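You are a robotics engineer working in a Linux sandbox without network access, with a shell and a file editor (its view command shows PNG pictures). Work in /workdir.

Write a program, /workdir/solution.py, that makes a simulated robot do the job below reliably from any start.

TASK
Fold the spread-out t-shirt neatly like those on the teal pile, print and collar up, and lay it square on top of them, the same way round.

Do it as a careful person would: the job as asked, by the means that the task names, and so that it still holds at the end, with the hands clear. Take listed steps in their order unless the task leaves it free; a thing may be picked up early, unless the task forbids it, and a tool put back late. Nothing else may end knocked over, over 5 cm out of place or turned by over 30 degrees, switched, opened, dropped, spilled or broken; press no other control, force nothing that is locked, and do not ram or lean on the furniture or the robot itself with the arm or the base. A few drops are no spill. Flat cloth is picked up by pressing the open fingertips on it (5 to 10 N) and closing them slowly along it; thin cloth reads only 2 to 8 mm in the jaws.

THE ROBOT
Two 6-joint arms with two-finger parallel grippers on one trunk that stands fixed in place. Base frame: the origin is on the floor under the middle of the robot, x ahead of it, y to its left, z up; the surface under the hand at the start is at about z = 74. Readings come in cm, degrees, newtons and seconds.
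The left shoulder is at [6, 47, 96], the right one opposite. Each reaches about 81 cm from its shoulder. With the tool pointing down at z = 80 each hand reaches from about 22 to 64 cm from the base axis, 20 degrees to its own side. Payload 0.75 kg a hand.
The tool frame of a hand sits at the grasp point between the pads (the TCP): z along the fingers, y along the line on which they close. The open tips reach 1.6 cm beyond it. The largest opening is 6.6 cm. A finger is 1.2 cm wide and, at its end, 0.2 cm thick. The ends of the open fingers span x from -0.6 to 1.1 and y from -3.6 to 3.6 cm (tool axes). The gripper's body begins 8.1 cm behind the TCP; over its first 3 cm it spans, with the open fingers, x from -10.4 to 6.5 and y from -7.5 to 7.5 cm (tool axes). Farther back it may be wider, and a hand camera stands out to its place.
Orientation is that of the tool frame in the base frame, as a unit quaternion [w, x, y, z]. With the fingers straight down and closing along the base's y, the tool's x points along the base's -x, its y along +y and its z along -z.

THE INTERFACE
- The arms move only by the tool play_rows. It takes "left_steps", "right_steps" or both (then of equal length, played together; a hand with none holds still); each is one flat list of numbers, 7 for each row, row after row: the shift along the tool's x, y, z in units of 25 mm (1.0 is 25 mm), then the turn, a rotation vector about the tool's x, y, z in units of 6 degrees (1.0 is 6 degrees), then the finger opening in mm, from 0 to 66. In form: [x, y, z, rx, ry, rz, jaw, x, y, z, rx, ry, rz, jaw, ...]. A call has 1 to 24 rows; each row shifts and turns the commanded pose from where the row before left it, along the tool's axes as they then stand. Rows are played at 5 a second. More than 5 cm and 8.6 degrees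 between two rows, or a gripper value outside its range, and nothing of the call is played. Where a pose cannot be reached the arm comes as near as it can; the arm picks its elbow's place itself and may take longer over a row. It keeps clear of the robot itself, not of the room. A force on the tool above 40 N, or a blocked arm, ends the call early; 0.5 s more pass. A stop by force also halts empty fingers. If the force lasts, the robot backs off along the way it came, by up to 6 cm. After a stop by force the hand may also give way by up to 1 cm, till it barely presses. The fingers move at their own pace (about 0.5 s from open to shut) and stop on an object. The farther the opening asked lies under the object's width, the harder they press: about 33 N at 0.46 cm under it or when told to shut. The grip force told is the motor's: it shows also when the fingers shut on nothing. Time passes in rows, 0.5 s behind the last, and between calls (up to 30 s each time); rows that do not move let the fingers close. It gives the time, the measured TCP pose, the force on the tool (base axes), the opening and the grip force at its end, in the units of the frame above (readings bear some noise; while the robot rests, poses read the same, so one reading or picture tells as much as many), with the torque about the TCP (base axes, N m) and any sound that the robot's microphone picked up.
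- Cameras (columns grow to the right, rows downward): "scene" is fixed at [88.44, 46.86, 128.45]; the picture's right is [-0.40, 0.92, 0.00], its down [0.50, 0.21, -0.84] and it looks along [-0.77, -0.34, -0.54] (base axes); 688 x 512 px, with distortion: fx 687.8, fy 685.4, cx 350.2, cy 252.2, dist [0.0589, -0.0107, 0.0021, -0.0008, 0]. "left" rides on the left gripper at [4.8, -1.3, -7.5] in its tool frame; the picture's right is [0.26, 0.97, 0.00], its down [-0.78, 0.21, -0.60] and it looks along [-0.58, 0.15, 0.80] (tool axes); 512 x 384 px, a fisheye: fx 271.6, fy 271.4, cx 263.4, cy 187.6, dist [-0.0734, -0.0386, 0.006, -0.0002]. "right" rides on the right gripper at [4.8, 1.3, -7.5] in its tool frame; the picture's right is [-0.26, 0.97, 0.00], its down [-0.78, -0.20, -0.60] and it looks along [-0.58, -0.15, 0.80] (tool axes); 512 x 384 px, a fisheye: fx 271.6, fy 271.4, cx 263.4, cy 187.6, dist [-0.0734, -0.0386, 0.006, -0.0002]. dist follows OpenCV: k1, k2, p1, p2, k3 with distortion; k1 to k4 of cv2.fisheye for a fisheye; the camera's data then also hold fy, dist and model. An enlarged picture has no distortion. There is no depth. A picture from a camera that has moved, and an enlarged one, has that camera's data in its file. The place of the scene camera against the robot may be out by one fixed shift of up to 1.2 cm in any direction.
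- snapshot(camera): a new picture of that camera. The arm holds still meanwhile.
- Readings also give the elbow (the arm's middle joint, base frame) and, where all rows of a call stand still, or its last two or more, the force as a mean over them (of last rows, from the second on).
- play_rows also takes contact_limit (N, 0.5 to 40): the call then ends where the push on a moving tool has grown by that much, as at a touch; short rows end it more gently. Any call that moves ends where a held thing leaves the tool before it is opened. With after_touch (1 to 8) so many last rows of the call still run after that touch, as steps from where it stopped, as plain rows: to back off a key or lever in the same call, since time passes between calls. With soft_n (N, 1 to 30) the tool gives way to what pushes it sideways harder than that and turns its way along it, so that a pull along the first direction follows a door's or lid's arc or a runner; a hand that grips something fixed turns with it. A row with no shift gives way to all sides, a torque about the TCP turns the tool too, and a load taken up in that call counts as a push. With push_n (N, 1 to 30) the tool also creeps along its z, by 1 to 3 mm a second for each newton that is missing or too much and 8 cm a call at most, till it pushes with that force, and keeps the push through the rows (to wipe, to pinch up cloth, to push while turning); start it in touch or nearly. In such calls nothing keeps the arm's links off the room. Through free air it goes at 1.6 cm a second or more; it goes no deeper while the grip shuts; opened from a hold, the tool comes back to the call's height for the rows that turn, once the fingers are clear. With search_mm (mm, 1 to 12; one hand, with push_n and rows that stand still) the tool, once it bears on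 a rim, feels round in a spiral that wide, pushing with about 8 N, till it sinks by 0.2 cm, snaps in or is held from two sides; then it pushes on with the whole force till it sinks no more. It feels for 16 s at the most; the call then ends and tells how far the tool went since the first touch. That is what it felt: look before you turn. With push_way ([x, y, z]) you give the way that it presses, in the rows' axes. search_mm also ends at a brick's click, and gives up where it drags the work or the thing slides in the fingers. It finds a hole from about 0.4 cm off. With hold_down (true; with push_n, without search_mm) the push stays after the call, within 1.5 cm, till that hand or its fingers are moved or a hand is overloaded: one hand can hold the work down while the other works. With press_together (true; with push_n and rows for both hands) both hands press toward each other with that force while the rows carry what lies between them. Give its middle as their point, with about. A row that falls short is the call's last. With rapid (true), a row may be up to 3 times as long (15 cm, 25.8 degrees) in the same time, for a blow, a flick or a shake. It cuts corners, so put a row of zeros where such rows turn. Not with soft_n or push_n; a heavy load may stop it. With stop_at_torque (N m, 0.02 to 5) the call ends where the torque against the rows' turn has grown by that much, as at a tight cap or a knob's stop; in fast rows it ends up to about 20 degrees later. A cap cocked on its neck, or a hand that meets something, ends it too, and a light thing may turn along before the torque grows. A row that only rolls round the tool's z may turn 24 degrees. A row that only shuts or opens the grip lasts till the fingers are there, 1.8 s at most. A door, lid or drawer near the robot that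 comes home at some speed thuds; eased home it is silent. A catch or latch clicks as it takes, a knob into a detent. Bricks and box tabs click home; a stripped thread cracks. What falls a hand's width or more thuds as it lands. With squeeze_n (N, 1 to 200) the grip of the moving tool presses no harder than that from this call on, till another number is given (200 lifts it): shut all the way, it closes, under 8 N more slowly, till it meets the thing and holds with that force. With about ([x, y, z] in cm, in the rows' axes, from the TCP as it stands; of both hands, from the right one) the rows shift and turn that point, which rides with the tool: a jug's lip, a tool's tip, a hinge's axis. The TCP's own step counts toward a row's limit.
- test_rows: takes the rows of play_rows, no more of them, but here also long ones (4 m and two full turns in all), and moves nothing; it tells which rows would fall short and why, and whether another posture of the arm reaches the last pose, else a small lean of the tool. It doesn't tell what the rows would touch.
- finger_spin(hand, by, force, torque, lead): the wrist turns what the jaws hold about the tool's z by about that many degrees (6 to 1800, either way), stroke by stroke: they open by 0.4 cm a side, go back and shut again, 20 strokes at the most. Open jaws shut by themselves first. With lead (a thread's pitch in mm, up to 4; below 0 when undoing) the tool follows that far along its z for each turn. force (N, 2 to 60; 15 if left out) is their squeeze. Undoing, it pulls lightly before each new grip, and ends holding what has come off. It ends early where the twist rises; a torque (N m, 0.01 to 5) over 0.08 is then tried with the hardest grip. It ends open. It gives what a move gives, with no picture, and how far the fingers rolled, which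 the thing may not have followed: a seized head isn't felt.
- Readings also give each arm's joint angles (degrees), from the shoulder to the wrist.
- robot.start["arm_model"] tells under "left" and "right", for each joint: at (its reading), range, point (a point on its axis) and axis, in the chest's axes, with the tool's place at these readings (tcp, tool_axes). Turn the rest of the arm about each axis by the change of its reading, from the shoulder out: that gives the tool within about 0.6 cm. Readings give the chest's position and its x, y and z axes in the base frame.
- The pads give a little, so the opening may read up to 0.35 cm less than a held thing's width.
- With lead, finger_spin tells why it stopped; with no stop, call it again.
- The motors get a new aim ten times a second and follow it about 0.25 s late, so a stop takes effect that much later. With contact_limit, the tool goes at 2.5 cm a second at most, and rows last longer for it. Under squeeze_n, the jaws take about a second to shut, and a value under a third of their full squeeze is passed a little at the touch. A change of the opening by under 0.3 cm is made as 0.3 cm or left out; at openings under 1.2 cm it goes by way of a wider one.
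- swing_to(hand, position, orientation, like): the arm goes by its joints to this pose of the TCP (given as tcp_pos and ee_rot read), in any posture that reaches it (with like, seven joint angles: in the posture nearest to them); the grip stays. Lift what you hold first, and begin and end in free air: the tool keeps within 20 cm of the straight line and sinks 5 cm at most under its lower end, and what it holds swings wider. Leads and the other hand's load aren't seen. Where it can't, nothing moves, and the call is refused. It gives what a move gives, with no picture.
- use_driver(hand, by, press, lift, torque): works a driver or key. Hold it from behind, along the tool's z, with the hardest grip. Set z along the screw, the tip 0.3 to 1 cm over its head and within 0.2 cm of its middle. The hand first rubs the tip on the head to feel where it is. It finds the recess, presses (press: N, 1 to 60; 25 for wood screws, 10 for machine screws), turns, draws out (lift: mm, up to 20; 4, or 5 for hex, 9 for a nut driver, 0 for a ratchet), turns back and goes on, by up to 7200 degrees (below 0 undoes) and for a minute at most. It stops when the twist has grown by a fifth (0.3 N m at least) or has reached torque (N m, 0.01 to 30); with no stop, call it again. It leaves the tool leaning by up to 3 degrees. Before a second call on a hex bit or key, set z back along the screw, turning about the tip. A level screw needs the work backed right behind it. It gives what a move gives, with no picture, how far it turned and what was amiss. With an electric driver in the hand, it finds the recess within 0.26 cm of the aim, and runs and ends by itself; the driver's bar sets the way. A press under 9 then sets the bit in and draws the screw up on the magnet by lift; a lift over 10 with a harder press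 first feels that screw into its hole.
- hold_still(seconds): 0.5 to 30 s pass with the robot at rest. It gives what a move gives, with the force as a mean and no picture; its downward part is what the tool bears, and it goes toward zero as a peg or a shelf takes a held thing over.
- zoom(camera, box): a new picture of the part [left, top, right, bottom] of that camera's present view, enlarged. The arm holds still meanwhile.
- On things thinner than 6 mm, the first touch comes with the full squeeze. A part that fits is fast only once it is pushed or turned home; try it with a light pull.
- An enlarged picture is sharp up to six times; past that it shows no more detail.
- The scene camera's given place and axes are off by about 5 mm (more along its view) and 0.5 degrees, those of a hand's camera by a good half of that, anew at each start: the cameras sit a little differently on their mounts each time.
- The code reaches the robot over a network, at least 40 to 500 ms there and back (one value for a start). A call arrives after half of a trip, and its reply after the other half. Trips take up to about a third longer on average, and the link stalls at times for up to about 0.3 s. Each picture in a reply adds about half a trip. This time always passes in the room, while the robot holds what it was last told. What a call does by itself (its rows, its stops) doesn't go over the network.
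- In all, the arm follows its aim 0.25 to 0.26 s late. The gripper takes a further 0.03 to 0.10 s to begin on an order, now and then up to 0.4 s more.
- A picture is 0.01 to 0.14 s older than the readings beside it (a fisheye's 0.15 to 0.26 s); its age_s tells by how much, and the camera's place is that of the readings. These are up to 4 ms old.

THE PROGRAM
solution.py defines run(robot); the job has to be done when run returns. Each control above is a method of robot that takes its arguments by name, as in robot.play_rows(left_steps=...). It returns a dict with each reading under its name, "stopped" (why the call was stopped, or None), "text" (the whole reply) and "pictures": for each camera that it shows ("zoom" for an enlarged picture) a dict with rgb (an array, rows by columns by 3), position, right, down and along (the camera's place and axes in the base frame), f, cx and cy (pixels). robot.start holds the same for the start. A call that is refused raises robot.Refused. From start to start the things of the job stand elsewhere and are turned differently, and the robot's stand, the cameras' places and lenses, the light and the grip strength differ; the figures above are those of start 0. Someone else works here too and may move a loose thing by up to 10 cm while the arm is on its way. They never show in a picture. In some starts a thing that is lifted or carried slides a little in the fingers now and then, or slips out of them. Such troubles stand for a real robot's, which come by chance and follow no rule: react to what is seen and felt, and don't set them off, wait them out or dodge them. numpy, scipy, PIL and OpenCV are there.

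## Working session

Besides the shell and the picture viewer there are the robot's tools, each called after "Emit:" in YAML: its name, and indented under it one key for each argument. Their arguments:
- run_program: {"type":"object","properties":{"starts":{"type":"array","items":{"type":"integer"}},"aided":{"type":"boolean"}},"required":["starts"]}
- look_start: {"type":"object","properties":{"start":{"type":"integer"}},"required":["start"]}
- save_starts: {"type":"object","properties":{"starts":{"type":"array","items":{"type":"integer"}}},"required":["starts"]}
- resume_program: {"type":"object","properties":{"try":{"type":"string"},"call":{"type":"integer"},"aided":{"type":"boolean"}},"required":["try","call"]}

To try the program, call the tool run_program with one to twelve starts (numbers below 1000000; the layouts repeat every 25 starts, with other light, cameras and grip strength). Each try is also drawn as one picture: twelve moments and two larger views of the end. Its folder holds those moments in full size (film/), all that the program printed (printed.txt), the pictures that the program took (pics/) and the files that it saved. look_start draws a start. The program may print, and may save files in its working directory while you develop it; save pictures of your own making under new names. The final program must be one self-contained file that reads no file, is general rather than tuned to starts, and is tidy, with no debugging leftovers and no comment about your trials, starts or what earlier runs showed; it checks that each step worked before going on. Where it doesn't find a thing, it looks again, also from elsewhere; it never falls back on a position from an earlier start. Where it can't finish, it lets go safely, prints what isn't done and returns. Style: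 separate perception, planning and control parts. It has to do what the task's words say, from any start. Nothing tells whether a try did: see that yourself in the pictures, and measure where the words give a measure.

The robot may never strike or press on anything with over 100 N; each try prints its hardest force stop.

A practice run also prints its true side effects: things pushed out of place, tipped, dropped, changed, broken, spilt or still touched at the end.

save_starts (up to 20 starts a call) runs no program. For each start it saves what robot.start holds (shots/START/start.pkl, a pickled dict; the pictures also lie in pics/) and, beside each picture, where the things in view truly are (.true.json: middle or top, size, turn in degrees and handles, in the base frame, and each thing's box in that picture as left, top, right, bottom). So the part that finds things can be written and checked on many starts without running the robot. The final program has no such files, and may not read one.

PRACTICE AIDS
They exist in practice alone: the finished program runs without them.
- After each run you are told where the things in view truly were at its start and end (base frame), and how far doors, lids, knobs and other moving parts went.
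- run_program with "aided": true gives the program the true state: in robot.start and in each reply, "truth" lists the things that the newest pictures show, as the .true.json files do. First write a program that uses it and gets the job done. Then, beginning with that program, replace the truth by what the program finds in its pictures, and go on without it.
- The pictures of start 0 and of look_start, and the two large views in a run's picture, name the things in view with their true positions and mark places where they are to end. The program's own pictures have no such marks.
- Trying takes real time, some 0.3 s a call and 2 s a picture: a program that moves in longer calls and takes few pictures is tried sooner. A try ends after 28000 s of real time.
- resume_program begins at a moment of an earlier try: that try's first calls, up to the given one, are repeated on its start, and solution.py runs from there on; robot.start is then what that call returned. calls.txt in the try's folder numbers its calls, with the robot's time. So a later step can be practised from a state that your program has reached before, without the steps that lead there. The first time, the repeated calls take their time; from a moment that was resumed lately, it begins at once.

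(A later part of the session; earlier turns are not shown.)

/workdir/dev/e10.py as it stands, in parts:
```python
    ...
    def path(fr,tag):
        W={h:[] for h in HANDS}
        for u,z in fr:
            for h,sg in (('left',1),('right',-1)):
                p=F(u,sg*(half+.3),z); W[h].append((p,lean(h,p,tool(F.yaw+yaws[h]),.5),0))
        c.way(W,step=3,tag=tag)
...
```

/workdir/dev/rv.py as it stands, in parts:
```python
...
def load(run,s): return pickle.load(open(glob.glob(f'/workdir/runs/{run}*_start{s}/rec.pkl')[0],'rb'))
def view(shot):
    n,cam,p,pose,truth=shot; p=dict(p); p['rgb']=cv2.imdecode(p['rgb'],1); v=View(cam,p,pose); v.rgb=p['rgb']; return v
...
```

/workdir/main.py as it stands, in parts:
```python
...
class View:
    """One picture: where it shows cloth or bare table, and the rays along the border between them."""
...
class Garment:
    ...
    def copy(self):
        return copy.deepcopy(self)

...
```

```bash
cd /workdir; cat src/e_job.py src/z_debug.py
```

```text
# ---------------------------------------------------------------- the job

class Job:
    TRIES = 3

    def __init__(self, robot):
        self.calibration = Calibration()
        self.arms = Arms(robot, self.calibration)
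        self.start_pictures = robot.start["pictures"]
        self.shirt = self.pile = self.sight = None
        self.width = self.length = 0.0

    def look_from(self, viewpoints):
        views = []
        for viewpoint in viewpoints:
            self.arms.travel(view_poses(viewpoint))
            views += self.arms.views()
        return views

    def well_seen(self):
        return min(self.sight.support(self.shirt, [self.pile]), self.sight.support(self.pile, [self.shirt])) > 0.6

    def survey(self):
        """Find shirt and pile, calibrate the robot on them and take the pile's measures."""
        views = self.arms.views(self.start_pictures, self.start_pictures)
        for _ in range(self.TRIES):
            self.sight = Sight(views + self.look_from(VIEWPOINTS), self.calibration)
            self.shirt = find_spread_shirt(self.sight)
            self.pile = find_pile(self.sight, self.shirt)
            self.sight.fit([self.shirt, self.pile], calibrate=True, scales=(1, .7, .5, .4, .3, .3, .3))
            if self.well_seen():
                _, length, width = self.pile.box()
                self.length, self.width = length + 1.2, width - 0.7
                self.shirt.keep_shape(0)
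                self.pile.keep_shape(0)
                return
            views = []
        raise Unfinished("no spread shirt and pile were found")

    def observe(self, *outcomes):
        """Find shirt and pile again, from more places if need be. The shirt is as before or like one of `outcomes`."""
        expected = [(shirt, self.pile) for shirt in (self.shirt, *outcomes)]
        for viewpoints in (VIEWPOINTS[1:], VIEWPOINTS):
            self.sight = Sight(self.look_from(viewpoints), self.calibration)
            _, self.shirt, self.pile = max((find_again(self.sight, *pair) for pair in expected), key=lambda x: x[0])
            if self.well_seen():
                return
        raise Unfinished("the shirt doesn't lie as it should")

    def approach(self, poses):
        """Hover over poses and check that the shirt still lies as it was seen; if not, look for it again."""
        self.arms.hover(poses)
        if Sight(self.arms.views(), self.calibration).agreement([self.shirt, self.pile]) > 0.6:
            return True
        self.observe()
        return False

    def slide_to(self, station):
        station = clear_of_pile(station, self.shirt, self.pile)
        paths = plan_slide(self.shirt, station)
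        if not self.approach({hand: path[0] for hand, path in paths.items()}):
            return
        self.arms.press(paths, force=3, rest=5)
        start, tips = self.shirt.frame, self.arms.tips()
        holds = {hand: start.local(path[0].tip) for hand, path in paths.items()}
        yaw = yaw_of(tips["left"] - tips["right"]) - yaw_of(holds["left"] - holds["right"])
        self.shirt.place(Frame(tips["right"] - Frame((0, 0), yaw)(*holds["right"]), yaw))
        self.observe()

    def grasp(self, grips):
        """Pinch the cloth with both hands, a little farther in for a hand that misses."""
        if not self.approach({hand: grip.pose for hand, grip in grips.items()}):
            return False
        missed = self.arms.pinch(grips)
        if missed:
            self.arms.let_go(missed)
            again = {hand: Grip(pose._replace(tip=pose.tip + shift), shift) for hand, (pose, shift) in grips.items()}
            missed = self.arms.pinch({hand: again[hand] for hand in missed})
        if missed:
            self.arms.let_go()
            self.observe()
        return not missed

    def fold_side(self, side):
        for _ in range(2 * self.TRIES):
            line = fold_line(self.shirt, side, self.width)
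            edges = {hand: (u, self.sight.edge(self.shirt.frame, u, side, v))
                     for hand, (u, v) in zip(SideFold.EDGE, np.array(list(SideFold.EDGE.values())) * self.shirt.size)}
            fold = SideFold(self.shirt, side, line, edges)
            if not fold.within_reach():
                self.slide_to(SIDE_STATIONS[side])
            elif self.grasp(fold.grips):
                if self.arms.carry(fold.carry(self.arms.tips())):
                    self.arms.follow(fold.release(), trim=(1, 1, 0.7))
                wanted = np.array([line(0), line(self.shirt.length)])
                self.observe(self.shirt.copy().expect(Garment.SIDE[side], wanted, 3).expect(Garment.HEIGHT, 1.2, 0))
                folds = [self.shirt.values[Garment.SIDE[one]] for one in (LEFT, RIGHT) if self.shirt.is_folded(one)]
                if self.shirt.is_folded(side) and np.max(np.sum(np.subtract(folds, self.width / 2), 0)) < 4.5:
                    return
        raise Unfinished("the side of the shirt could not be folded")

    def fold_across(self):
        for _ in range(2 * self.TRIES):
            fold = FoldAcross(self.shirt, self.length)
            if not fold.within_reach():
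                self.slide_to(ACROSS_STATION)
            elif self.grasp(fold.grips):
                spine = fold.spine(fold.drawn(self.shirt))
                if self.arms.carry(fold.lift(), step=3.5):
                    spine = fold.spine(find_hem(Sight(self.arms.views(), self.calibration), fold.drawn(self.shirt)))
                    if self.arms.carry(fold.carry(spine), step=3.5):
                        self.arms.follow(fold.release(spine), trim=(1, 1, 1))
                parcel = folded(self.shirt.size, self.width, self.length, 2.2)
                self.observe(parcel.place(Frame(spine(-parcel.start, 0), spine.yaw)))
                if self.shirt.start > 0:
                    return
        raise Unfinished("the shirt could not be folded in half")

    def lay_on_pile(self):
        for _ in range(2 * self.TRIES):
            transfer = Transfer(self.shirt, self.pile)
            if not transfer.within_reach():
                raise Unfinished("the pile lies where both hands cannot bring the shirt onto it")
            legs, release = transfer.draw(), transfer.release()
            if self.grasp(transfer.grips):
                if self.arms.carry(transfer.round_the_corner(), step=2.5, at_once=8):
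                    for leg in legs:
                        self.arms.follow(leg, step=2.5, trim=(1, 1, 0.7), at_once=8)
                    self.arms.follow(release, trim=(1, 1, 0.7))
                    self.arms.follow({hand: [raised(path[-1], 8)] for hand, path in release.items()})
                    self.sight = Sight(self.look_from(viewpoints_over(self.pile)), self.calibration)
                    return
                self.observe()
        raise Unfinished("the folded shirt could not be taken up")


def run(robot):
    job = Job(robot)
    steps = [("find the shirt and the pile", job.survey),
             ("fold the left side", lambda: job.fold_side(LEFT)),
             ("fold the right side", lambda: job.fold_side(RIGHT)),
             ("fold the shirt in half", job.fold_across),
             ("lay it on the pile", job.lay_on_pile)]
    for number, (_, step) in enumerate(steps):
        try:
            step()
        except (Unfinished, robot.Refused) as reason:
            print(f"Stopped: {reason}. Not done: {', '.join(name for name, _ in steps[number:])}.")
            job.arms.let_go()
            return
    print("The shirt is folded and lies on the pile.")


# ================================================================ DEBUG
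import pickle as _pk, time as _tm, builtins as _bi, traceback as _tb
_LOG = []
_T0 = _tm.time()
_REC = {'shots': [], 'states': []}
np.set_printoptions(linewidth=200, suppress=True)
def log(*a):
    if not _LOG: _LOG.append(open('log.txt', 'w'))
    _bi.print(*a, file=_LOG[0], flush=True)
def _things(r):
    t = r.get('truth') or []
    return t['things'] if isinstance(t, dict) else t
class _Proxy:
    def __init__(s, robot):
        s.r = robot; s.start = robot.start; s.Refused = robot.Refused; s.n = 0; s.job = None; s.truth = {}; s.note(robot.start)
    def note(s, r):
        for t in _things(r):
            if 'own_corners' in t: s.truth['shirt'] = t
            elif 'size' in t: s.truth['pile%d' % (t['centre'][2] > 76)] = t
    def snapshot(s, camera):
        r = s.r.snapshot(camera=camera); s.n += 1; s.note(r)
        p = dict(r['pictures'][camera]); p['rgb'] = cv2.imencode('.jpg', p['rgb'], [cv2.IMWRITE_JPEG_QUALITY, 97, cv2.IMWRITE_JPEG_SAMPLING_FACTOR, cv2.IMWRITE_JPEG_SAMPLING_FACTOR_444])[1]
        _REC['shots'].append((s.n, camera, p, s.job.arms.read(camera) if camera in HANDS else None, dict(s.truth)))
        return r
    def hold_still(s, **k):
        log('    >> HOLD STILL after refusal'); return s.r.hold_still(**k)
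    def play_rows(s, **k):
        import sys
        f = sys._getframe(1); names = []
        while f and len(names) < 6:
            if f.f_code.co_name not in ('_play', '_call', 'follow', 'wrapped', '<lambda>', '<listcomp>'): names.append(f.f_code.co_name)
            if f.f_code.co_name == 'run': break
            f = f.f_back
        r = s.r.play_rows(**k); s.n += 1; s.note(r); a = s.job.arms; a.reading = r
        o = f"[{s.n} t={r['time_s']:.1f} real={_tm.time()-_T0:.0f}] {'<'.join(names[:3])} rows={max(len(v) for kk, v in k.items() if 'steps' in kk)//7} {r['stopped'] or ''}"
        for h in HANDS:
            if h + '_steps' in k:
                p, R = a.read(h)
                o += f"\n    {h[0]} p={a.pose(h).tip.round(1)} dp={(p-a.aim[h].tip).round(1)} tilt={tilt(R):.0f} F={np.round(r.get(h+'_mean force', r[h+'_force']),0)} op={r[h+'_opening']} g={r[h+'_grasp_force']} q={[int(v) for v in r[h+'_joint angles']]}"
        for l in r['text'].split('\n'):
            if not l.startswith(('left_', 'right_', 'chest', 'time_s', 'left joints', 'right joints', 'stops so far')): o += '\n    >> ' + l[:220]
        log(o); return r
def _state(job, tag):
    px = job.arms.robot; g = job.shirt
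    _REC['states'].append((tag, len(_REC['shots']), g.values.copy() if g else None, job.pile.values.copy() if job.pile else None, {k: v.copy() for k, v in job.calibration.values.items()}, dict(px.truth)))
    if g is None or job.sight is None: return
    pts, miss = job.sight.border_of(g, [job.pile]); m = np.sort(miss) if len(miss) > 10 else np.zeros(11)
    log(f"STATE {tag} shots={len(_REC['shots'])} pose={g.values[:3].round(1)} size={g.size:.3f} h={g.values[4]:.1f} folds={g.values[5:].round(1)} sup={job.sight.support(g,[job.pile]):.2f}/{job.sight.support(job.pile,[g]):.2f} miss={m[5]:.1f}..{m[-6]:.1f} pile={job.pile.middle[:2].round(1)} {job.pile.box()[0].yaw:.1f}")
    T = px.truth.get('shirt')
    if g.start > 0:
        b, L, W = g.box(); log(f"   PARCEL at {b.origin[:2].round(1)} yaw {wrap(b.yaw):.1f} L={L:.1f} W={W:.1f} out={job.sight.protrusion(g, [job.pile]):.1f} print={job.sight.print_on(g)[0]:.0f}")
    if T and tag == 'final':
        P = px.truth['pile1']; F = Frame(P['centre'], P['yaw'] + 90); C = np.array(T['corners'])
        log('   ONPILE centre', F.local(T['centre']).round(1), 'corners', sorted(np.c_[F.local(C), C[:, 2]].round(1).tolist()), 'neck', F.local(T['neck']).round(1), 'top', T['top_z'], 'open', T['lies_open'], 'pile', P['centre'], P['yaw'])
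    elif T: log('   TRUE', g.frame.local(np.array(T['own_corners'] + [T['neck']])).round(1).tolist(), 'top', T['top_z'])
def _wrap(cls, name, after):
    f = getattr(cls, name)
    def wrapped(self, *a, **k):
        out = f(self, *a, **k); after(self, out, *a); return out
    setattr(cls, name, wrapped)
_wrap(Job, 'survey', lambda j, o: (_state(j, 'survey'), log('   target', round(j.width, 1), round(j.length, 1), 'top', round(j.pile.top, 1), {k: v.round(1).tolist() for k, v in j.calibration.values.items()})))
_wrap(Job, 'observe', lambda j, o, *a: _state(j, 'observe'))
_wrap(Job, 'lay_on_pile', lambda j, o: _state(j, 'final'))
_wrap(Sight, 'agreement', lambda s, o, g: log('   agreement %.2f' % o))
_wrap(Sight, 'edge', lambda s, o, f, u, side, e: log('   edge %.1f' % (o - e)))
_JOB = []
def _carry(f, o, spine):
    j = _JOB[0]; T = j.arms.robot.truth.get('shirt')
    _REC['states'].append(('lifted', len(_REC['shots']), j.shirt.values.copy(), j.pile.values.copy(), j.calibration.values, dict(j.arms.robot.truth)))
    log('   hem spine', spine.origin[:2].round(1), round(spine.yaw, 1), 'hem x', round(spine(f.strip_length - f.length - f.BEND, 0)[0], 1), 'TRUE', np.array(T['own_corners'][:2])[:, :2].tolist() if T else '')
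_wrap(FoldAcross, 'carry', _carry)
_init = Job.__init__
def _job_init(self, robot):
    robot.job = self; _JOB.append(self); _init(self, robot)
Job.__init__ = _job_init
_run = run
def run(robot):
    px = _Proxy(robot)
    try:
        _run(px)
    except Exception:
        log(_tb.format_exc()); raise
    finally:
        try: _state(px.job, 'end')
        except Exception: log(_tb.format_exc())
        _pk.dump((robot.start, _REC), open('rec.pkl', 'wb'))
```

```bash
cd /workdir; grep -E "ONPILE|PARCEL|>>" runs/021_start*/log.txt | cut -c1-330
```

```text
runs/021_start25/log.txt:   PARCEL at [40.8  0.5] yaw -4.9 L=24.0 W=18.6 out=0.8 print=58
runs/021_start25/log.txt:   PARCEL at [40.8  0.5] yaw -4.9 L=24.0 W=18.6 out=0.9 print=0
runs/021_start25/log.txt:   ONPILE centre [-2.5  0. ] corners [[-12.3, -9.2, 79.8], [-11.7, 9.0, 80.3], [8.9, 9.8, 78.1], [9.3, -9.8, 79.9]] neck [10.4  0.3] top 81.4 open 0.32 pile [38.1, -22.5, 77.1] -89.0
runs/021_start25/log.txt:   PARCEL at [40.8  0.5] yaw -4.9 L=24.0 W=18.6 out=0.9 print=0
runs/021_start26/log.txt:    >> stopped in row 22 (right hand): the force on the tool passed its limit at 40 N (the readings are from after the stop); the commanded pose is now the measured one
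runs/021_start27/log.txt:   PARCEL at [41.7 -0.1] yaw -2.9 L=24.3 W=18.3 out=0.6 print=62
runs/021_start27/log.txt:   PARCEL at [41.7 -0.1] yaw -2.9 L=24.3 W=18.3 out=inf print=0
runs/021_start27/log.txt:   ONPILE centre [-2.  -0.7] corners [[-12.5, -9.7, 79.2], [-12.1, 7.8, 79.5], [10.2, -10.5, 79.1], [10.5, 8.5, 79.6]] neck [11.2 -2. ] top 81.2 open 0.31 pile [33.0, -27.5, 77.1] -89.0
runs/021_start27/log.txt:   PARCEL at [41.7 -0.1] yaw -2.9 L=24.3 W=18.3 out=inf print=0
runs/021_start28/log.txt:   PARCEL at [43.  -1.3] yaw -5.9 L=23.0 W=17.3 out=0.9 print=69
runs/021_start28/log.txt:   PARCEL at [43.  -1.3] yaw -5.9 L=23.0 W=17.3 out=inf print=0
runs/021_start28/log.txt:   ONPILE centre [-2.1 -0.7] corners [[-11.9, -9.1, 80.3], [-11.6, 8.2, 80.4], [9.6, -10.1, 79.4], [9.8, 9.1, 78.6]] neck [10.5 -0.2] top 81.9 open 0.3 pile [33.1, -27.5, 77.1] -89.0
runs/021_start28/log.txt:   PARCEL at [43.  -1.3] yaw -5.9 L=23.0 W=17.3 out=inf print=0
runs/021_start29/log.txt:   PARCEL at [40.9  2.2] yaw -0.4 L=23.3 W=17.4 out=1.1 print=60
runs/021_start29/log.txt:   PARCEL at [40.9  2.2] yaw -0.4 L=23.3 W=17.4 out=inf print=0
runs/021_start29/log.txt:   ONPILE centre [-2.1 -0.6] corners [[-12.4, -8.8, 80.0], [-11.5, 8.6, 80.2], [8.8, -9.1, 78.2], [9.3, 8.7, 79.2]] neck [10.1 -1. ] top 81.4 open 0.29 pile [38.1, -22.5, 77.1] -89.0
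runs/021_start29/log.txt:   PARCEL at [40.9  2.2] yaw -0.4 L=23.3 W=17.4 out=inf print=0
runs/021_start30/log.txt:   PARCEL at [42.3  1.7] yaw -5.4 L=22.7 W=15.9 out=0.8 print=74
runs/021_start30/log.txt:   PARCEL at [42.3  1.7] yaw -5.4 L=22.7 W=15.9 out=inf print=0
runs/021_start30/log.txt:   ONPILE centre [-0.2 -0.4] corners [[-9.6, 6.3, 79.9], [-9.4, -8.7, 80.7], [11.1, -9.6, 79.4], [11.8, 8.3, 79.1]] neck [12.  -0.2] top 81.6 open 0.27 pile [31.2, -27.0, 77.1] -88.0
runs/021_start30/log.txt:   PARCEL at [42.3  1.7] yaw -5.4 L=22.7 W=15.9 out=inf print=0
runs/021_start31/log.txt:   PARCEL at [39.9  1.2] yaw -2.1 L=23.7 W=19.0 out=1.8 print=59
runs/021_start31/log.txt:   PARCEL at [39.9  1.2] yaw -2.1 L=23.7 W=19.0 out=1.0 print=0
runs/021_start31/log.txt:   ONPILE centre [-3.  -0.1] corners [[-12.8, 7.8, 80.4], [-12.4, -10.4, 79.8], [8.0, 10.1, 78.5], [9.8, -8.8, 79.2]] neck [10.1  0.1] top 81.2 open 0.32 pile [38.1, -22.5, 77.1] -89.0
runs/021_start31/log.txt:   PARCEL at [39.9  1.2] yaw -2.1 L=23.7 W=19.0 out=1.0 print=0
runs/021_start32/log.txt:   PARCEL at [42.5  2.3] yaw -4.1 L=23.4 W=17.6 out=0.7 print=69
runs/021_start32/log.txt:   PARCEL at [42.5  2.3] yaw -4.1 L=23.4 W=17.6 out=inf print=0
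runs/021_start32/log.txt:   ONPILE centre [-1.9 -0.7] corners [[-12.2, 7.7, 80.1], [-11.9, -9.5, 80.4], [9.8, -9.7, 78.3], [10.2, 8.6, 78.9]] neck [10.7 -0.9] top 81.4 open 0.3 pile [33.1, -27.5, 77.1] -89.0
runs/021_start32/log.txt:   PARCEL at [42.5  2.3] yaw -4.1 L=23.4 W=17.6 out=inf print=0
runs/021_start33/log.txt:   PARCEL at [39.7 -1. ] yaw -1.0 L=23.6 W=17.7 out=0.7 print=59
runs/021_start33/log.txt:   PARCEL at [39.7 -1. ] yaw -1.0 L=23.6 W=17.7 out=inf print=0
runs/021_start33/log.txt:   ONPILE centre [-2.2 -0.4] corners [[-12.8, -9.1, 80.2], [-11.6, 8.0, 80.4], [9.3, -9.7, 79.5], [9.5, 7.6, 78.3]] neck [10.2 -0.6] top 81.7 open 0.29 pile [33.1, -27.5, 77.1] -89.0
runs/021_start33/log.txt:   PARCEL at [39.7 -1. ] yaw -1.0 L=23.6 W=17.7 out=inf print=0
runs/021_start34/log.txt:   PARCEL at [41.1 -1.5] yaw 4.9 L=24.0 W=19.5 out=4.3 print=60
runs/021_start34/log.txt:   PARCEL at [41.1 -1.5] yaw 4.9 L=24.0 W=19.5 out=2.7 print=0
runs/021_start34/log.txt:   ONPILE centre [-2.1 -0.1] corners [[-12.2, -9.3, 80.1], [-10.8, 8.9, 80.3], [9.6, -11.2, 79.1], [9.7, 8.6, 78.6]] neck [11.1 -1.9] top 81.5 open 0.34 pile [38.1, -22.5, 77.1] -89.0
runs/021_start34/log.txt:   PARCEL at [41.1 -1.5] yaw 4.9 L=24.0 W=19.5 out=2.7 print=0
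runs/021_start35/log.txt:   PARCEL at [40.6  1. ] yaw -10.4 L=24.3 W=18.3 out=0.7 print=56
runs/021_start35/log.txt:   PARCEL at [40.6  1. ] yaw -10.4 L=24.3 W=18.3 out=inf print=0
runs/021_start35/log.txt:   ONPILE centre [-2.1 -0.2] corners [[-12.4, -8.9, 79.9], [-12.1, 8.4, 80.4], [9.7, 10.6, 78.5], [9.8, -9.7, 79.4]] neck [10.9  0. ] top 81.4 open 0.32 pile [33.1, -27.5, 77.1] -89.0
runs/021_start35/log.txt:   PARCEL at [40.6  1. ] yaw -10.4 L=24.3 W=18.3 out=inf print=0
runs/021_start36/log.txt:   PARCEL at [44.3  2. ] yaw -19.1 L=22.5 W=17.8 out=1.6 print=65
runs/021_start36/log.txt:   PARCEL at [44.3  2. ] yaw -19.1 L=22.5 W=17.8 out=inf print=0
runs/021_start36/log.txt:   ONPILE centre [-2.2 -0.3] corners [[-12.0, -9.1, 80.0], [-11.5, 8.1, 79.2], [8.0, -10.3, 79.2], [9.3, 7.8, 79.6]] neck [ 9.3 -1. ] top 82.0 open 0.28 pile [33.1, -27.5, 77.1] -89.0
runs/021_start36/log.txt:   PARCEL at [44.3  2. ] yaw -19.1 L=22.5 W=17.8 out=inf print=0
```

```bash
cd /workdir; cat runs/021_start26/log.txt | cut -c1-260; cat runs/021_start26/printed.txt; ls runs/021_start26 runs/021_start26/film
```

```text
[1 t=2.5 real=2] travel<look_from<survey rows=9 
    l p=[41.7 30.  98. ] dp=[-0.3 -0.   0. ] tilt=0 F=[-4.  1. -2.] op=6.6 g=0.0 q=[25, 8, 0, 92, 0, 80, 75]
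    r p=[40.  -4.1 98.1] dp=[-0.  -0.1  0.1] tilt=1 F=[-4. -6. -3.] op=6.6 g=0.1 q=[51, 43, 0, 35, 0, 100, 101]
[5 t=7.7 real=10] travel<look_from<survey rows=20 
    l p=[ 44.8  33.  105.8] dp=[-0.2 -0.  -0.2] tilt=0 F=[-3.  1. -2.] op=6.6 g=0.1 q=[19, 10, 0, 73, 0, 96, -60]
    r p=[ 40.2 -21.8 105.5] dp=[ 0.2  0.2 -0.5] tilt=1 F=[4. 3. 2.] op=6.6 g=0.1 q=[36, 13, 0, 70, 0, 96, -43]
[9 t=11.6 real=16] travel<look_from<survey rows=13 
    l p=[ 28.2  21.8 109.3] dp=[ 0.2 -0.2 -0.7] tilt=1 F=[ 1. -2. -1.] op=6.6 g=0.0 q=[48, -3, 0, 84, 0, 99, 48]
    r p=[ 30.  -14.2 109.7] dp=[ 0.  -0.2 -0.3] tilt=0 F=[-1. -2. -3.] op=6.6 g=0.0 q=[53, 11, 0, 65, 0, 103, 33]
STATE survey shots=9 pose=[21.7 13.3  1.2] size=1.001 h=0.3 folds=[ 99.  99.  99.  99. -99. -99.] sup=1.00/0.90 miss=-0.4..0.4 pile=[ 32.8 -29.5] -2.1
   TRUE [[0.0, -16.2], [-0.1, 17.0], [34.5, 25.8], [34.7, -24.7], [43.4, 0.6]] top 74.8
   target 16.9 23.3 top 77.3 {'left': [-0.6, -0.8, -0.3, 0.3, 0.3, -0.3, -0.1, -0.1, -0.1, -0.1, -0.1, -0.3, -0.0, -0.1, 0.1, 0.1], 'right': [0.1, 0.1, 0.0, -0.1, 0.6, -0.7, 0.4, 0.0, 0.0, -0.0, -0.0, -0.0, 0.0, -0.0, 0.0, 0.0], 'scene': [-0.1, -0.4, -0.2, 0.8
   edge 0.4
   edge -0.1
[13 t=17.2 real=29] travel<hover<approach rows=12 
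    l p=[62.3 28.7 85.1] dp=[ 0.3  0.1 -0.2] tilt=1 F=[-8.  2. -1.] op=0.0 g=25.8 q=[17, 59, 0, 31, 0, 88, -29]
    r p=[26.1 -3.7 85.6] dp=[ 0.  -0.1  0.3] tilt=1 F=[-1. -4. -0.] op=0.0 g=23.0 q=[65, 30, 0, 83, 0, 67, 45]
[14 t=18.4 real=34] hover<approach<slide_to rows=3 
    l p=[58.8 25.9 79.6] dp=[-0.2 -0.1 -1.7] tilt=3 F=[10. -5. -1.] op=0.0 g=26.2 q=[21, 57, 0, 45, 0, 79, -25]
    r p=[29.  -1.  81.7] dp=[ 0.  -0.   0.4] tilt=1 F=[-3. -5.  1.] op=0.0 g=22.7 q=[63, 39, 0, 73, 0, 67, 43]
   agreement 0.98
[18 t=20.3 real=40] press<slide_to<fold_side rows=3 
    l p=[59.2 25.7 75.2] dp=[ 0.2 -0.3  0.3] tilt=1 F=[ 0. -0.  2.] op=0.0 g=26.1 q=[21, 60, 0, 48, 0, 71, -25]
    r p=[29.1 -0.8 75.7] dp=[0.1 0.2 0.9] tilt=1 F=[0. 1. 1.] op=0.0 g=22.1 q=[63, 45, 0, 75, 0, 59, 43]
[19 t=25.2 real=94] press<slide_to<fold_side rows=23 stopped in row 22 (right hand): the force on the tool passed its limit at 40 N (the readings are from after the stop); the commanded pose is now the measured one
    l p=[49.4 35.2 75. ] dp=[ 3.1 -0.3  0.6] tilt=0 F=[-4.  1.  1.] op=0.0 g=26.2 q=[14, 37, 0, 95, 0, 47, 18]
    r p=[49.6 -5.6 74.4] dp=[-5.9 -0.3  0.6] tilt=5 F=[8. 7. 2.] op=0.0 g=22.7 q=[43, 62, 0, 45, 0, 67, -27]
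    >> stopped in row 22 (right hand): the force on the tool passed its limit at 40 N (the readings are from after the stop); the commanded pose is now the measured one
[20 t=28.9 real=106] travel<look_from<observe rows=15 
    l p=[ 45.3  33.3 104.7] dp=[ 0.2  0.3 -1.3] tilt=2 F=[ 2. -0. -1.] op=6.6 g=0.0 q=[18, 13, 0, 72, 0, 96, -60]
    r p=[ 40.  -22.2 105.7] dp=[-0.1 -0.2 -0.3] tilt=1 F=[2. 2. 1.] op=6.55 g=0.0 q=[35, 12, 0, 70, 0, 98, -44]
[24 t=32.8 real=113] travel<look_from<observe rows=13 
    l p=[ 28.2  21.9 109.4] dp=[ 0.2 -0.1 -0.6] tilt=1 F=[ 2. -2.  1.] op=6.6 g=0.1 q=[48, -2, 0, 84, 0, 99, 48]
    r p=[ 29.8 -14.2 109.8] dp=[-0.2 -0.2 -0.2] tilt=2 F=[-0. -2. -2.] op=6.55 g=0.1 q=[53, 11, 0, 65, 0, 105, 33]
[28 t=36.6 real=123] travel<look_from<observe rows=12 
    l p=[41.7 30.1 97.8] dp=[-0.3  0.1 -0.2] tilt=1 F=[-4.  2. -1.] op=6.6 g=0.2 q=[24, 9, 0, 91, 0, 80, 74]
    r p=[39.5 -3.9 98.4] dp=[-0.5  0.1  0.4] tilt=0 F=[-6. -6. -2.] op=6.55 g=0.1 q=[51, 42, 0, 35, 0, 101, 101]
[32 t=41.9 real=135] travel<look_from<observe rows=20 
    l p=[ 44.9  33.1 105.9] dp=[-0.1  0.1 -0.1] tilt=1 F=[-4.  1. -3.] op=6.6 g=0.0 q=[19, 11, 0, 72, 0, 96, -60]
    r p=[ 39.9 -21.8 105.8] dp=[-0.1  0.2 -0.2] tilt=1 F=[4. 3. 2.] op=6.55 g=0.0 q=[36, 13, 0, 70, 0, 97, -43]
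[36 t=45.7 real=143] travel<look_from<observe rows=13 
    l p=[ 28.3  21.9 109.3] dp=[ 0.3 -0.1 -0.7] tilt=1 F=[ 2. -2. -1.] op=6.6 g=0.0 q=[48, -2, 0, 84, 0, 99, 48]
    r p=[ 29.8 -14.1 109.6] dp=[-0.2 -0.1 -0.4] tilt=2 F=[-0. -1. -3.] op=6.55 g=0.1 q=[53, 11, 0, 65, 0, 105, 33]
[40 t=48.1 real=150] let_go<run rows=4 
    l p=[ 28.2  22.1 116. ] dp=[-0.1  0.2 -0.3] tilt=1 F=[-2.  3. -4.] op=2.81 g=0.2 q=[48, 0, 0, 67, 0, 113, 48]
    r p=[ 30.1 -13.7 117. ] dp=[0.3 0.4 0.4] tilt=0 F=[-4. -5. -9.] op=2.76 g=0.1 q=[53, 19, 0, 38, 0, 122, 33]
STATE end shots=27 pose=[24.2  5.2 31.7] size=1.001 h=0.3 folds=[ 99.  99.  99.  99. -99. -99.] sup=0.91/0.53 miss=-1.5..0.4 pile=[ 32.6 -23.4] -1.7
   TRUE [[0.7, -15.9], [1.8, 17.4], [34.7, 25.6], [35.6, -23.9], [43.3, 1.6]] top 75.3
Stopped: the shirt doesn't lie as it should. Not done: fold the left side, fold the right side, fold the shirt in half, lay it on the pile.
runs/021_start26:
calls.txt
film
film.png
log.txt
pics
printed.txt
rec.pkl
solution.py

runs/021_start26/film:
00_0s.png
01_3s.png
02_8s.png
03_12s.png
04_17s.png
05_19s.png
06_29s.png
07_33s.png
08_37s.png
09_42s.png
10_46s.png
11_48s.png
```

View /workdir/runs/021_start26/film.png

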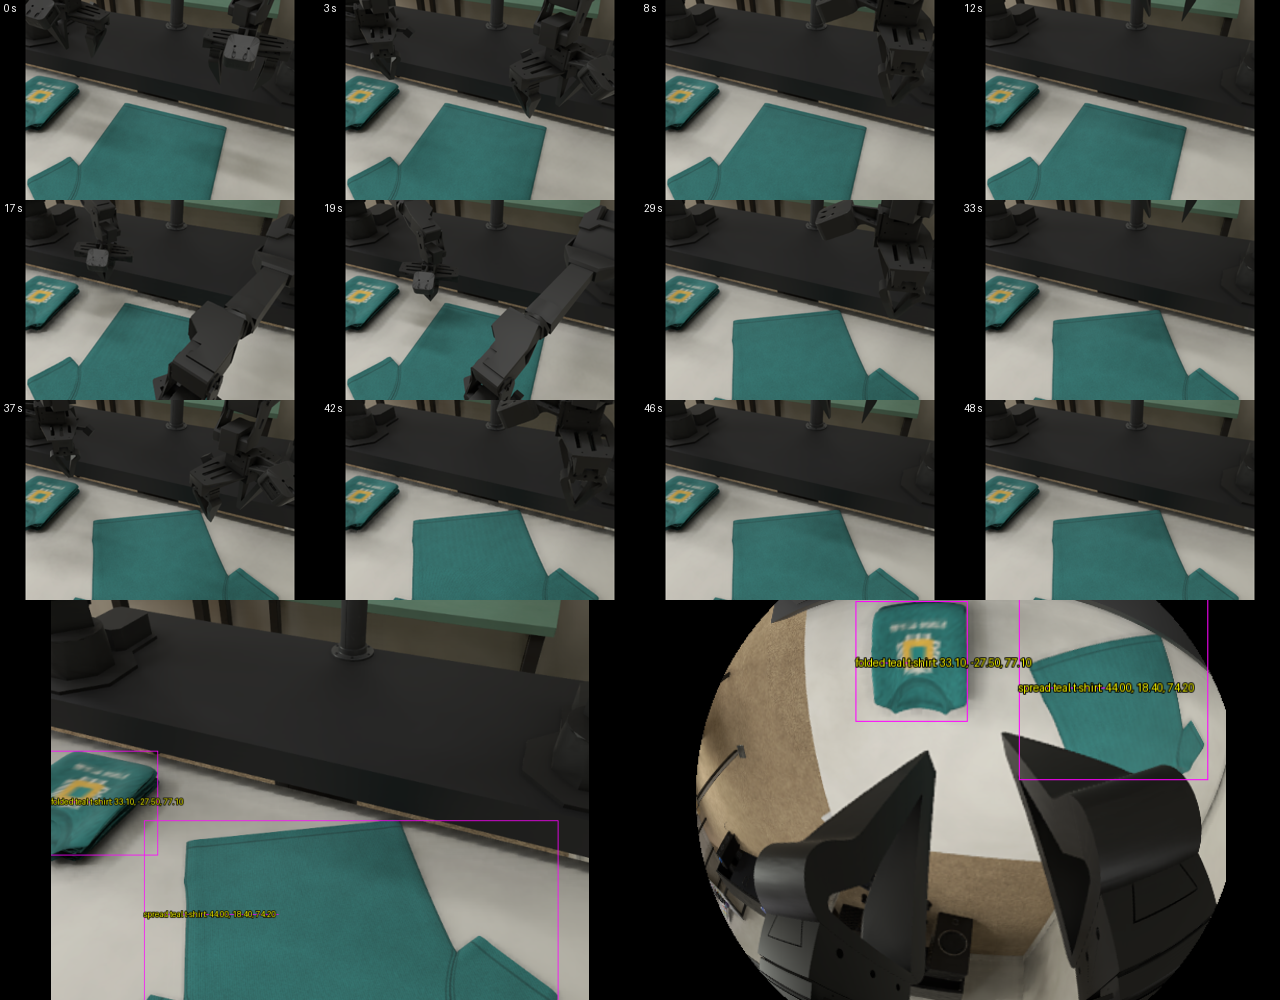

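```bash
cd /workdir; grep -E "STATE survey|target" runs/021_start*/log.txt | cut -c1-250; cat dev/rv.py dev/sv.py dev/pk.py; ls dev
```

```text
runs/021_start25/log.txt:STATE survey shots=9 pose=[25.2 14.4  8.8] size=0.994 h=0.3 folds=[ 99.  99.  99.  99. -99. -99.] sup=1.00/1.00 miss=-0.8..0.4 pile=[ 38.5 -22.9] 2.7
runs/021_start25/log.txt:   target 16.8 23.3 top 77.4 {'left': [-1.2, -0.9, -0.1, 0.2, 4.2, -0.2, -2.1, -0.1, -0.1, -0.1, -0.0, -0.2, -0.0, 0.0, 0.2, 0.1], 'right': [-0.7, -0.9, 0.2, 0.4, 1.9, -0.4, 2.4, 0.0, 0.0, -0.1, -0.0, -0.3, 0.0, 0.3, 0.0, 0.1
runs/021_start26/log.txt:STATE survey shots=9 pose=[21.7 13.3  1.2] size=1.001 h=0.3 folds=[ 99.  99.  99.  99. -99. -99.] sup=1.00/0.90 miss=-0.4..0.4 pile=[ 32.8 -29.5] -2.1
runs/021_start26/log.txt:   target 16.9 23.3 top 77.3 {'left': [-0.6, -0.8, -0.3, 0.3, 0.3, -0.3, -0.1, -0.1, -0.1, -0.1, -0.1, -0.3, -0.0, -0.1, 0.1, 0.1], 'right': [0.1, 0.1, 0.0, -0.1, 0.6, -0.7, 0.4, 0.0, 0.0, -0.0, -0.0, -0.0, 0.0, -0.0, 0.0, 0.
runs/021_start27/log.txt:STATE survey shots=9 pose=[26.7 11.1 10.9] size=0.999 h=0.3 folds=[ 99.  99.  99.  99. -99. -99.] sup=1.00/1.00 miss=-0.5..0.7 pile=[ 33.4 -28.8] 2.7
runs/021_start27/log.txt:   target 16.7 23.3 top 77.6 {'left': [-0.3, -1.0, -0.2, 0.6, -0.4, -1.1, -2.9, -0.2, 0.1, -0.1, 0.1, -0.1, -0.0, -0.2, 0.1, 0.1], 'right': [-0.3, -0.6, 0.3, 0.5, -0.6, 0.2, 0.2, 0.1, -0.2, -0.1, 0.1, -0.1, 0.0, -0.0, -0.2, 0
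runs/021_start28/log.txt:STATE survey shots=9 pose=[18.6 14.5 -0.3] size=0.993 h=0.3 folds=[ 99.  99.  99.  99. -99. -99.] sup=1.00/1.00 miss=-0.8..0.5 pile=[ 33.3 -28.3] 2.1
runs/021_start28/log.txt:   target 16.4 23.1 top 77.4 {'left': [-1.5, -1.0, 0.0, 0.7, 4.0, -1.4, 2.7, -0.1, -0.0, -0.1, -0.3, 0.4, -0.0, 0.3, 0.1, 0.1], 'right': [0.4, -1.4, 0.4, 0.8, -1.8, 0.6, -0.6, 0.1, -0.1, -0.1, 0.2, -0.2, 0.0, 0.5, -0.2, 0.1],
runs/021_start29/log.txt:STATE survey shots=9 pose=[26.7 16.  10.6] size=1.004 h=0.3 folds=[ 99.  99.  99.  99. -99. -99.] sup=1.00/1.00 miss=-0.5..0.5 pile=[ 38.3 -23.3] 2.7
runs/021_start29/log.txt:   target 16.9 23.5 top 77.9 {'left': [-0.6, -0.7, -0.1, 0.5, 1.9, 0.6, -2.7, 0.2, -0.1, -0.1, 0.0, -0.2, -0.0, -0.1, 0.1, 0.1], 'right': [-0.4, -0.4, 0.6, 0.1, -1.3, 0.5, 0.9, -0.1, 0.1, -0.1, -0.1, -0.5, 0.0, -0.1, 0.0, 0.0
runs/021_start30/log.txt:STATE survey shots=9 pose=[22.  16.8 -3.4] size=0.998 h=0.3 folds=[ 99.  99.  99.  99. -99. -99.] sup=1.00/1.00 miss=-0.7..0.4 pile=[ 33.8 -28.4] 2.5
runs/021_start30/log.txt:   target 16.3 23.1 top 77.7 {'left': [-1.1, -1.2, 0.0, 0.2, 3.7, -1.1, 1.0, -0.2, -0.0, -0.0, 0.2, 0.1, 0.0, -0.0, -0.0, 0.0], 'right': [0.3, -1.0, 0.2, 0.8, -2.1, -1.2, 5.0, 0.1, 0.1, -0.3, 0.0, -0.4, 0.0, 0.1, 0.3, 0.2], '
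runs/021_start31/log.txt:STATE survey shots=9 pose=[27.1 24.4 -6.2] size=0.995 h=0.3 folds=[ 99.  99.  99.  99. -99. -99.] sup=1.00/1.00 miss=-0.7..0.6 pile=[ 38.8 -23.2] 2.8
runs/021_start31/log.txt:   target 16.9 23.3 top 77.6 {'left': [-0.0, 0.0, -0.1, -0.2, -0.3, -0.8, 1.9, 0.0, 0.2, -0.1, -0.2, 0.0, -0.0, -0.2, 0.2, 0.1], 'right': [-0.3, -0.7, 0.4, 0.7, 0.3, -1.5, 1.2, 0.0, -0.2, -0.2, -0.2, -0.3, 0.0, 0.2, 0.1, 0.2]
runs/021_start32/log.txt:STATE survey shots=9 pose=[19.4 13.6 -0.6] size=0.993 h=0.3 folds=[ 99.  99.  99.  99. -99. -99.] sup=1.00/1.00 miss=-0.9..0.5 pile=[ 33.4 -28.6] 2.9
runs/021_start32/log.txt:   target 16.5 23.3 top 77.5 {'left': [1.1, -0.8, -0.5, 0.6, -3.2, 2.5, -2.5, 0.2, 0.2, -0.1, 0.1, 0.1, -0.0, 0.2, 0.1, 0.1], 'right': [0.1, -1.2, 0.2, 0.6, -0.2, -0.7, -0.1, -0.2, -0.2, -0.2, -0.0, -0.3, 0.0, 0.2, -0.0, 0.2]
runs/021_start33/log.txt:STATE survey shots=9 pose=[22.1 12.4 -0.3] size=1.002 h=0.3 folds=[ 99.  99.  99.  99. -99. -99.] sup=1.00/1.00 miss=-0.6..0.6 pile=[ 33.5 -28.3] 3.0
runs/021_start33/log.txt:   target 16.6 23.1 top 78.0 {'left': [-0.4, -0.6, -0.1, 0.3, 2.1, 1.3, -1.6, 0.0, 0.1, -0.1, 0.0, -0.0, -0.0, -0.2, 0.1, 0.1], 'right': [0.4, -0.7, 0.0, 0.4, -1.1, -0.8, 1.0, -0.1, -0.1, -0.1, 0.2, -0.5, -0.0, -0.1, 0.1, 0.1
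runs/021_start34/log.txt:STATE survey shots=9 pose=[26.3 17.3  7.5] size=0.996 h=0.3 folds=[ 99.  99.  99.  99. -99. -99.] sup=1.00/1.00 miss=-0.8..0.5 pile=[ 38.2 -23.6] 2.2
runs/021_start34/log.txt:   target 17.0 23.4 top 77.2 {'left': [-0.6, -0.8, -0.2, 0.3, 1.3, 0.9, 0.4, 0.0, 0.1, -0.1, 0.0, 0.0, -0.0, -0.1, 0.2, 0.1], 'right': [-1.2, -1.1, 0.7, 1.2, 1.3, 0.5, 2.4, 0.0, -0.2, -0.1, -0.3, -0.1, 0.1, 0.3, -0.2, 0.1], '
runs/021_start35/log.txt:STATE survey shots=9 pose=[20.5 19.3 -5.1] size=0.997 h=0.3 folds=[ 99.  99.  99.  99. -99. -99.] sup=1.00/1.00 miss=-0.5..0.6 pile=[ 33.1 -28.1] 2.4
runs/021_start35/log.txt:   target 16.6 23.3 top 77.8 {'left': [0.8, -1.3, 0.0, 0.3, -0.6, 1.0, -0.9, -0.0, 0.1, -0.1, -0.0, 0.1, -0.0, -0.1, 0.1, 0.1], 'right': [-0.4, -1.0, 0.3, 0.8, 1.6, -0.8, -3.8, 0.0, -0.2, -0.1, -0.1, -0.3, -0.0, 0.2, -0.0, 0.
runs/021_start36/log.txt:STATE survey shots=9 pose=[21.7 12.6  2.6] size=0.999 h=0.3 folds=[ 99.  99.  99.  99. -99. -99.] sup=1.00/1.00 miss=-0.7..0.6 pile=[ 33.8 -28.3] 1.9
runs/021_start36/log.txt:   target 16.6 23.1 top 77.5 {'left': [0.4, -1.1, -0.2, -0.4, 0.5, -1.3, 3.6, -0.1, 0.1, 0.0, -0.1, 0.2, 0.0, -0.0, 0.2, -0.0], 'right': [-0.7, -0.7, 0.3, 0.3, 1.1, -0.8, -0.5, 0.1, -0.1, -0.2, -0.1, -0.5, -0.0, -0.2, 0.2, 0.
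"""rv.py run starts state-indices [res] [cols]: top-down mosaics of the recorded states"""
import sys,pickle,glob
exec(open('/workdir/src/a_head.py').read()+open('/workdir/src/b_perception.py').read())
def load(run,s): return pickle.load(open(glob.glob(f'/workdir/runs/{run}*_start{s}/rec.pkl')[0],'rb'))
def view(shot):
    n,cam,p,pose,truth=shot; p=dict(p); p['rgb']=cv2.imdecode(p['rgb'],1); v=View(cam,p,pose); v.rgb=p['rgb']; return v
def garment(vals): g=Garment(); g.values=vals.copy(); return g
def calib(c): k=Calibration(); k.values=c; return k
def mosaic(views,cal,F,ur,vr,z,res):
    us=np.arange(ur[1],ur[0],-res); vs=np.arange(vr[1],vr[0],-res); U,V=np.meshgrid(us,vs,indexing='ij')
    pts=F.origin+U.reshape(-1,1)*F.u+V.reshape(-1,1)*F.v+z*UP; acc=0; ws=1e-12
    for v in views:
        im=np.stack([v.sample(v.rgb[...,c].astype(np.float32),pts,cal) for c in (2,1,0)],-1)
        ok=v.sample(cv2.erode((v.labels!=0).astype(np.float32),np.ones((5,5))),pts,cal)>.99
        d=pts-v.position; r=np.linalg.norm(d,axis=1); w=ok*(v.lens[0,0]/r*(d[:,2]/r)**2)**10
        gain=190/np.percentile(v.rgb[...,1],85); acc=acc+im*w[:,None]*gain; ws=ws+w
    return np.clip(acc/ws[:,None]*1.15,0,255).reshape(*U.shape,3).astype(np.uint8)
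if __name__=='__main__':
    res=float(sys.argv[4]) if len(sys.argv)>4 else .2; ims=[]; idx=[int(i) for i in sys.argv[3].split(',')]; R=float(sys.argv[6]) if len(sys.argv)>6 else 28
    for s in sys.argv[2].split(','):
        st,rec=load(sys.argv[1],s)
        for i in idx:
            try: tag,n,gv,pv,c,T=rec['states'][i]
            except IndexError: ims.append(ims[0]*0); continue
            g=garment(pv if tag in('final','end') and 'shirt' in T and T['shirt']['centre'][2]>77 else gv); F=Frame(g.middle,g.frame.yaw)
            im=mosaic([view(x) for x in rec['shots'][n-6:n]],calib(c),F,(-R,R),(-R,R),g.top-.3+(1.5 if g.top>77 else 0),res)
            for q in F.local(g.outline(1.5)): cv2.circle(im,(int((R-q[1])/res),int((R-q[0])/res)),1,(0,0,255),-1)
            cv2.putText(im,f'{s}:{i} {tag}',(3,14),0,.5,(255,0,0),1); ims.append(im)
    cols=int(sys.argv[5]) if len(sys.argv)>5 else len(idx)
    while len(ims)%cols: ims.append(ims[0]*0)
    cv2.imwrite('/workdir/pics/s.png',np.vstack([np.hstack(ims[i:i+cols]) for i in range(0,len(ims),cols)]))
"""sv.py run starts shot-indices width cols"""
import sys; sys.path.insert(0,'/workdir/dev')
from rv import *
w=int(sys.argv[4]); cols=int(sys.argv[5]); ims=[]
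for s in sys.argv[2].split(','):
    st,rec=load(sys.argv[1],s)
    for i in sys.argv[3].split(','):
        x=rec['shots'][int(i)]; im=cv2.resize(cv2.imdecode(x[2]['rgb'],1)[:,:,::-1],(w,w*3//4),interpolation=cv2.INTER_AREA); cv2.putText(im,f'{s}:{i} {x[1]}',(4,16),0,.5,(0,255,255),2); ims.append(im)
while len(ims)%cols: ims.append(ims[0]*0)
cv2.imwrite('/workdir/pics/s.png',np.vstack([np.hstack(ims[i:i+cols]) for i in range(0,len(ims),cols)]))
"""pk.py run starts: strip, package and final pile, large"""
import sys
src=open('/workdir/dev/rv.py').read().split("if __name__")[0]; exec(src)
res=float(sys.argv[3]) if len(sys.argv)>3 else .1; rows=[]
for s in sys.argv[2].split(','):
    st,rec=load(sys.argv[1],s); S=rec['states']; tags=[x[0] for x in S]
    if 'final' not in tags: continue
    f=tags.index('final'); l=len(tags)-1-tags[::-1].index('lifted'); ims=[]
    for i in (l-1,l+1,f):
        tag,n,gv,pv,c,T=S[i]; g=garment(pv if i==f else gv); F=Frame(g.middle,g.frame.yaw); R=15
        if i==l-1: F=Frame(g.frame(32,0),g.frame.yaw)
        z=g.top-.3+(1.5 if i==f else 0)
        im=mosaic([view(x) for x in rec['shots'][n-6:n]],calib(c),F,(-R,R),(-R,R),z,res)
        for q in F.local(g.outline(1.5)): cv2.circle(im,(int((R-q[1])/res),int((R-q[0])/res)),1,(0,0,255),-1)
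        cv2.putText(im,f'{s}:{i} {tag}',(3,14),0,.5,(255,0,0),1); ims.append(im)
    rows.append(np.vstack(ims))
cv2.imwrite('/workdir/pics/s.png',np.hstack(rows))
all.py
base.py
cal.pkl
cal.py
cal2.py
cam.py
cmp.py
e1.py
e10.py
e2.py
e3.py
e4.py
e5.py
e6.py
e7.py
e8.py
e9.py
fe.py
grid.py
mock.py
per.py
pk.py
pk2.py
rv.py
sheet.py
sv.py
t1.py
t10.py
t11.py
t2.py
t3.py
t4.py
t5.py
t6.py
t7.py
t8.py
t9.py
tab.py
v19.py
v20.py
which.py
x1.py
```

```bash
cd /workdir; cat > dev/mv.py <<'E'
"""mv.py run start shot-indices width cols: pictures with border pixels"""
import sys; sys.path.insert(0,'/workdir/dev')
from rv import *
w=int(sys.argv[4]); cols=int(sys.argv[5]); ims=[]
orig=View._rays
def keep(self,px): self.px=px; return orig(self,px)
View._rays=keep
for s in sys.argv[2].split(','):
    st,rec=load(sys.argv[1],s)
    for i in sys.argv[3].split(','):
        x=rec['shots'][int(i)]; v=view(x); im=v.rgb[:,:,::-1].copy()
        for p in v.px: cv2.circle(im,(int(p[0]),int(p[1])),1,(0,0,255),-1)
        im=cv2.resize(im,(w,w*3//4),interpolation=cv2.INTER_AREA); cv2.putText(im,f'{s}:{i} {x[1]}',(4,16),0,.5,(0,255,255),2); ims.append(im)
while len(ims)%cols: ims.append(ims[0]*0)
cv2.imwrite('/workdir/pics/s.png',np.vstack([np.hstack(ims[i:i+cols]) for i in range(0,len(ims),cols)]))
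E
python3 dev/mv.py 021 26 0,1,2,3,4,5,6,7,8 512 3; cat runs/021_start26/calls.txt | sed -n 17,21p | cut -c1-300
```

```text
17 19.0 s snapshot
18 20.3 s play_rows
19 25.2 s play_rows
20 28.9 s play_rows
21 29.0 s snapshot
```

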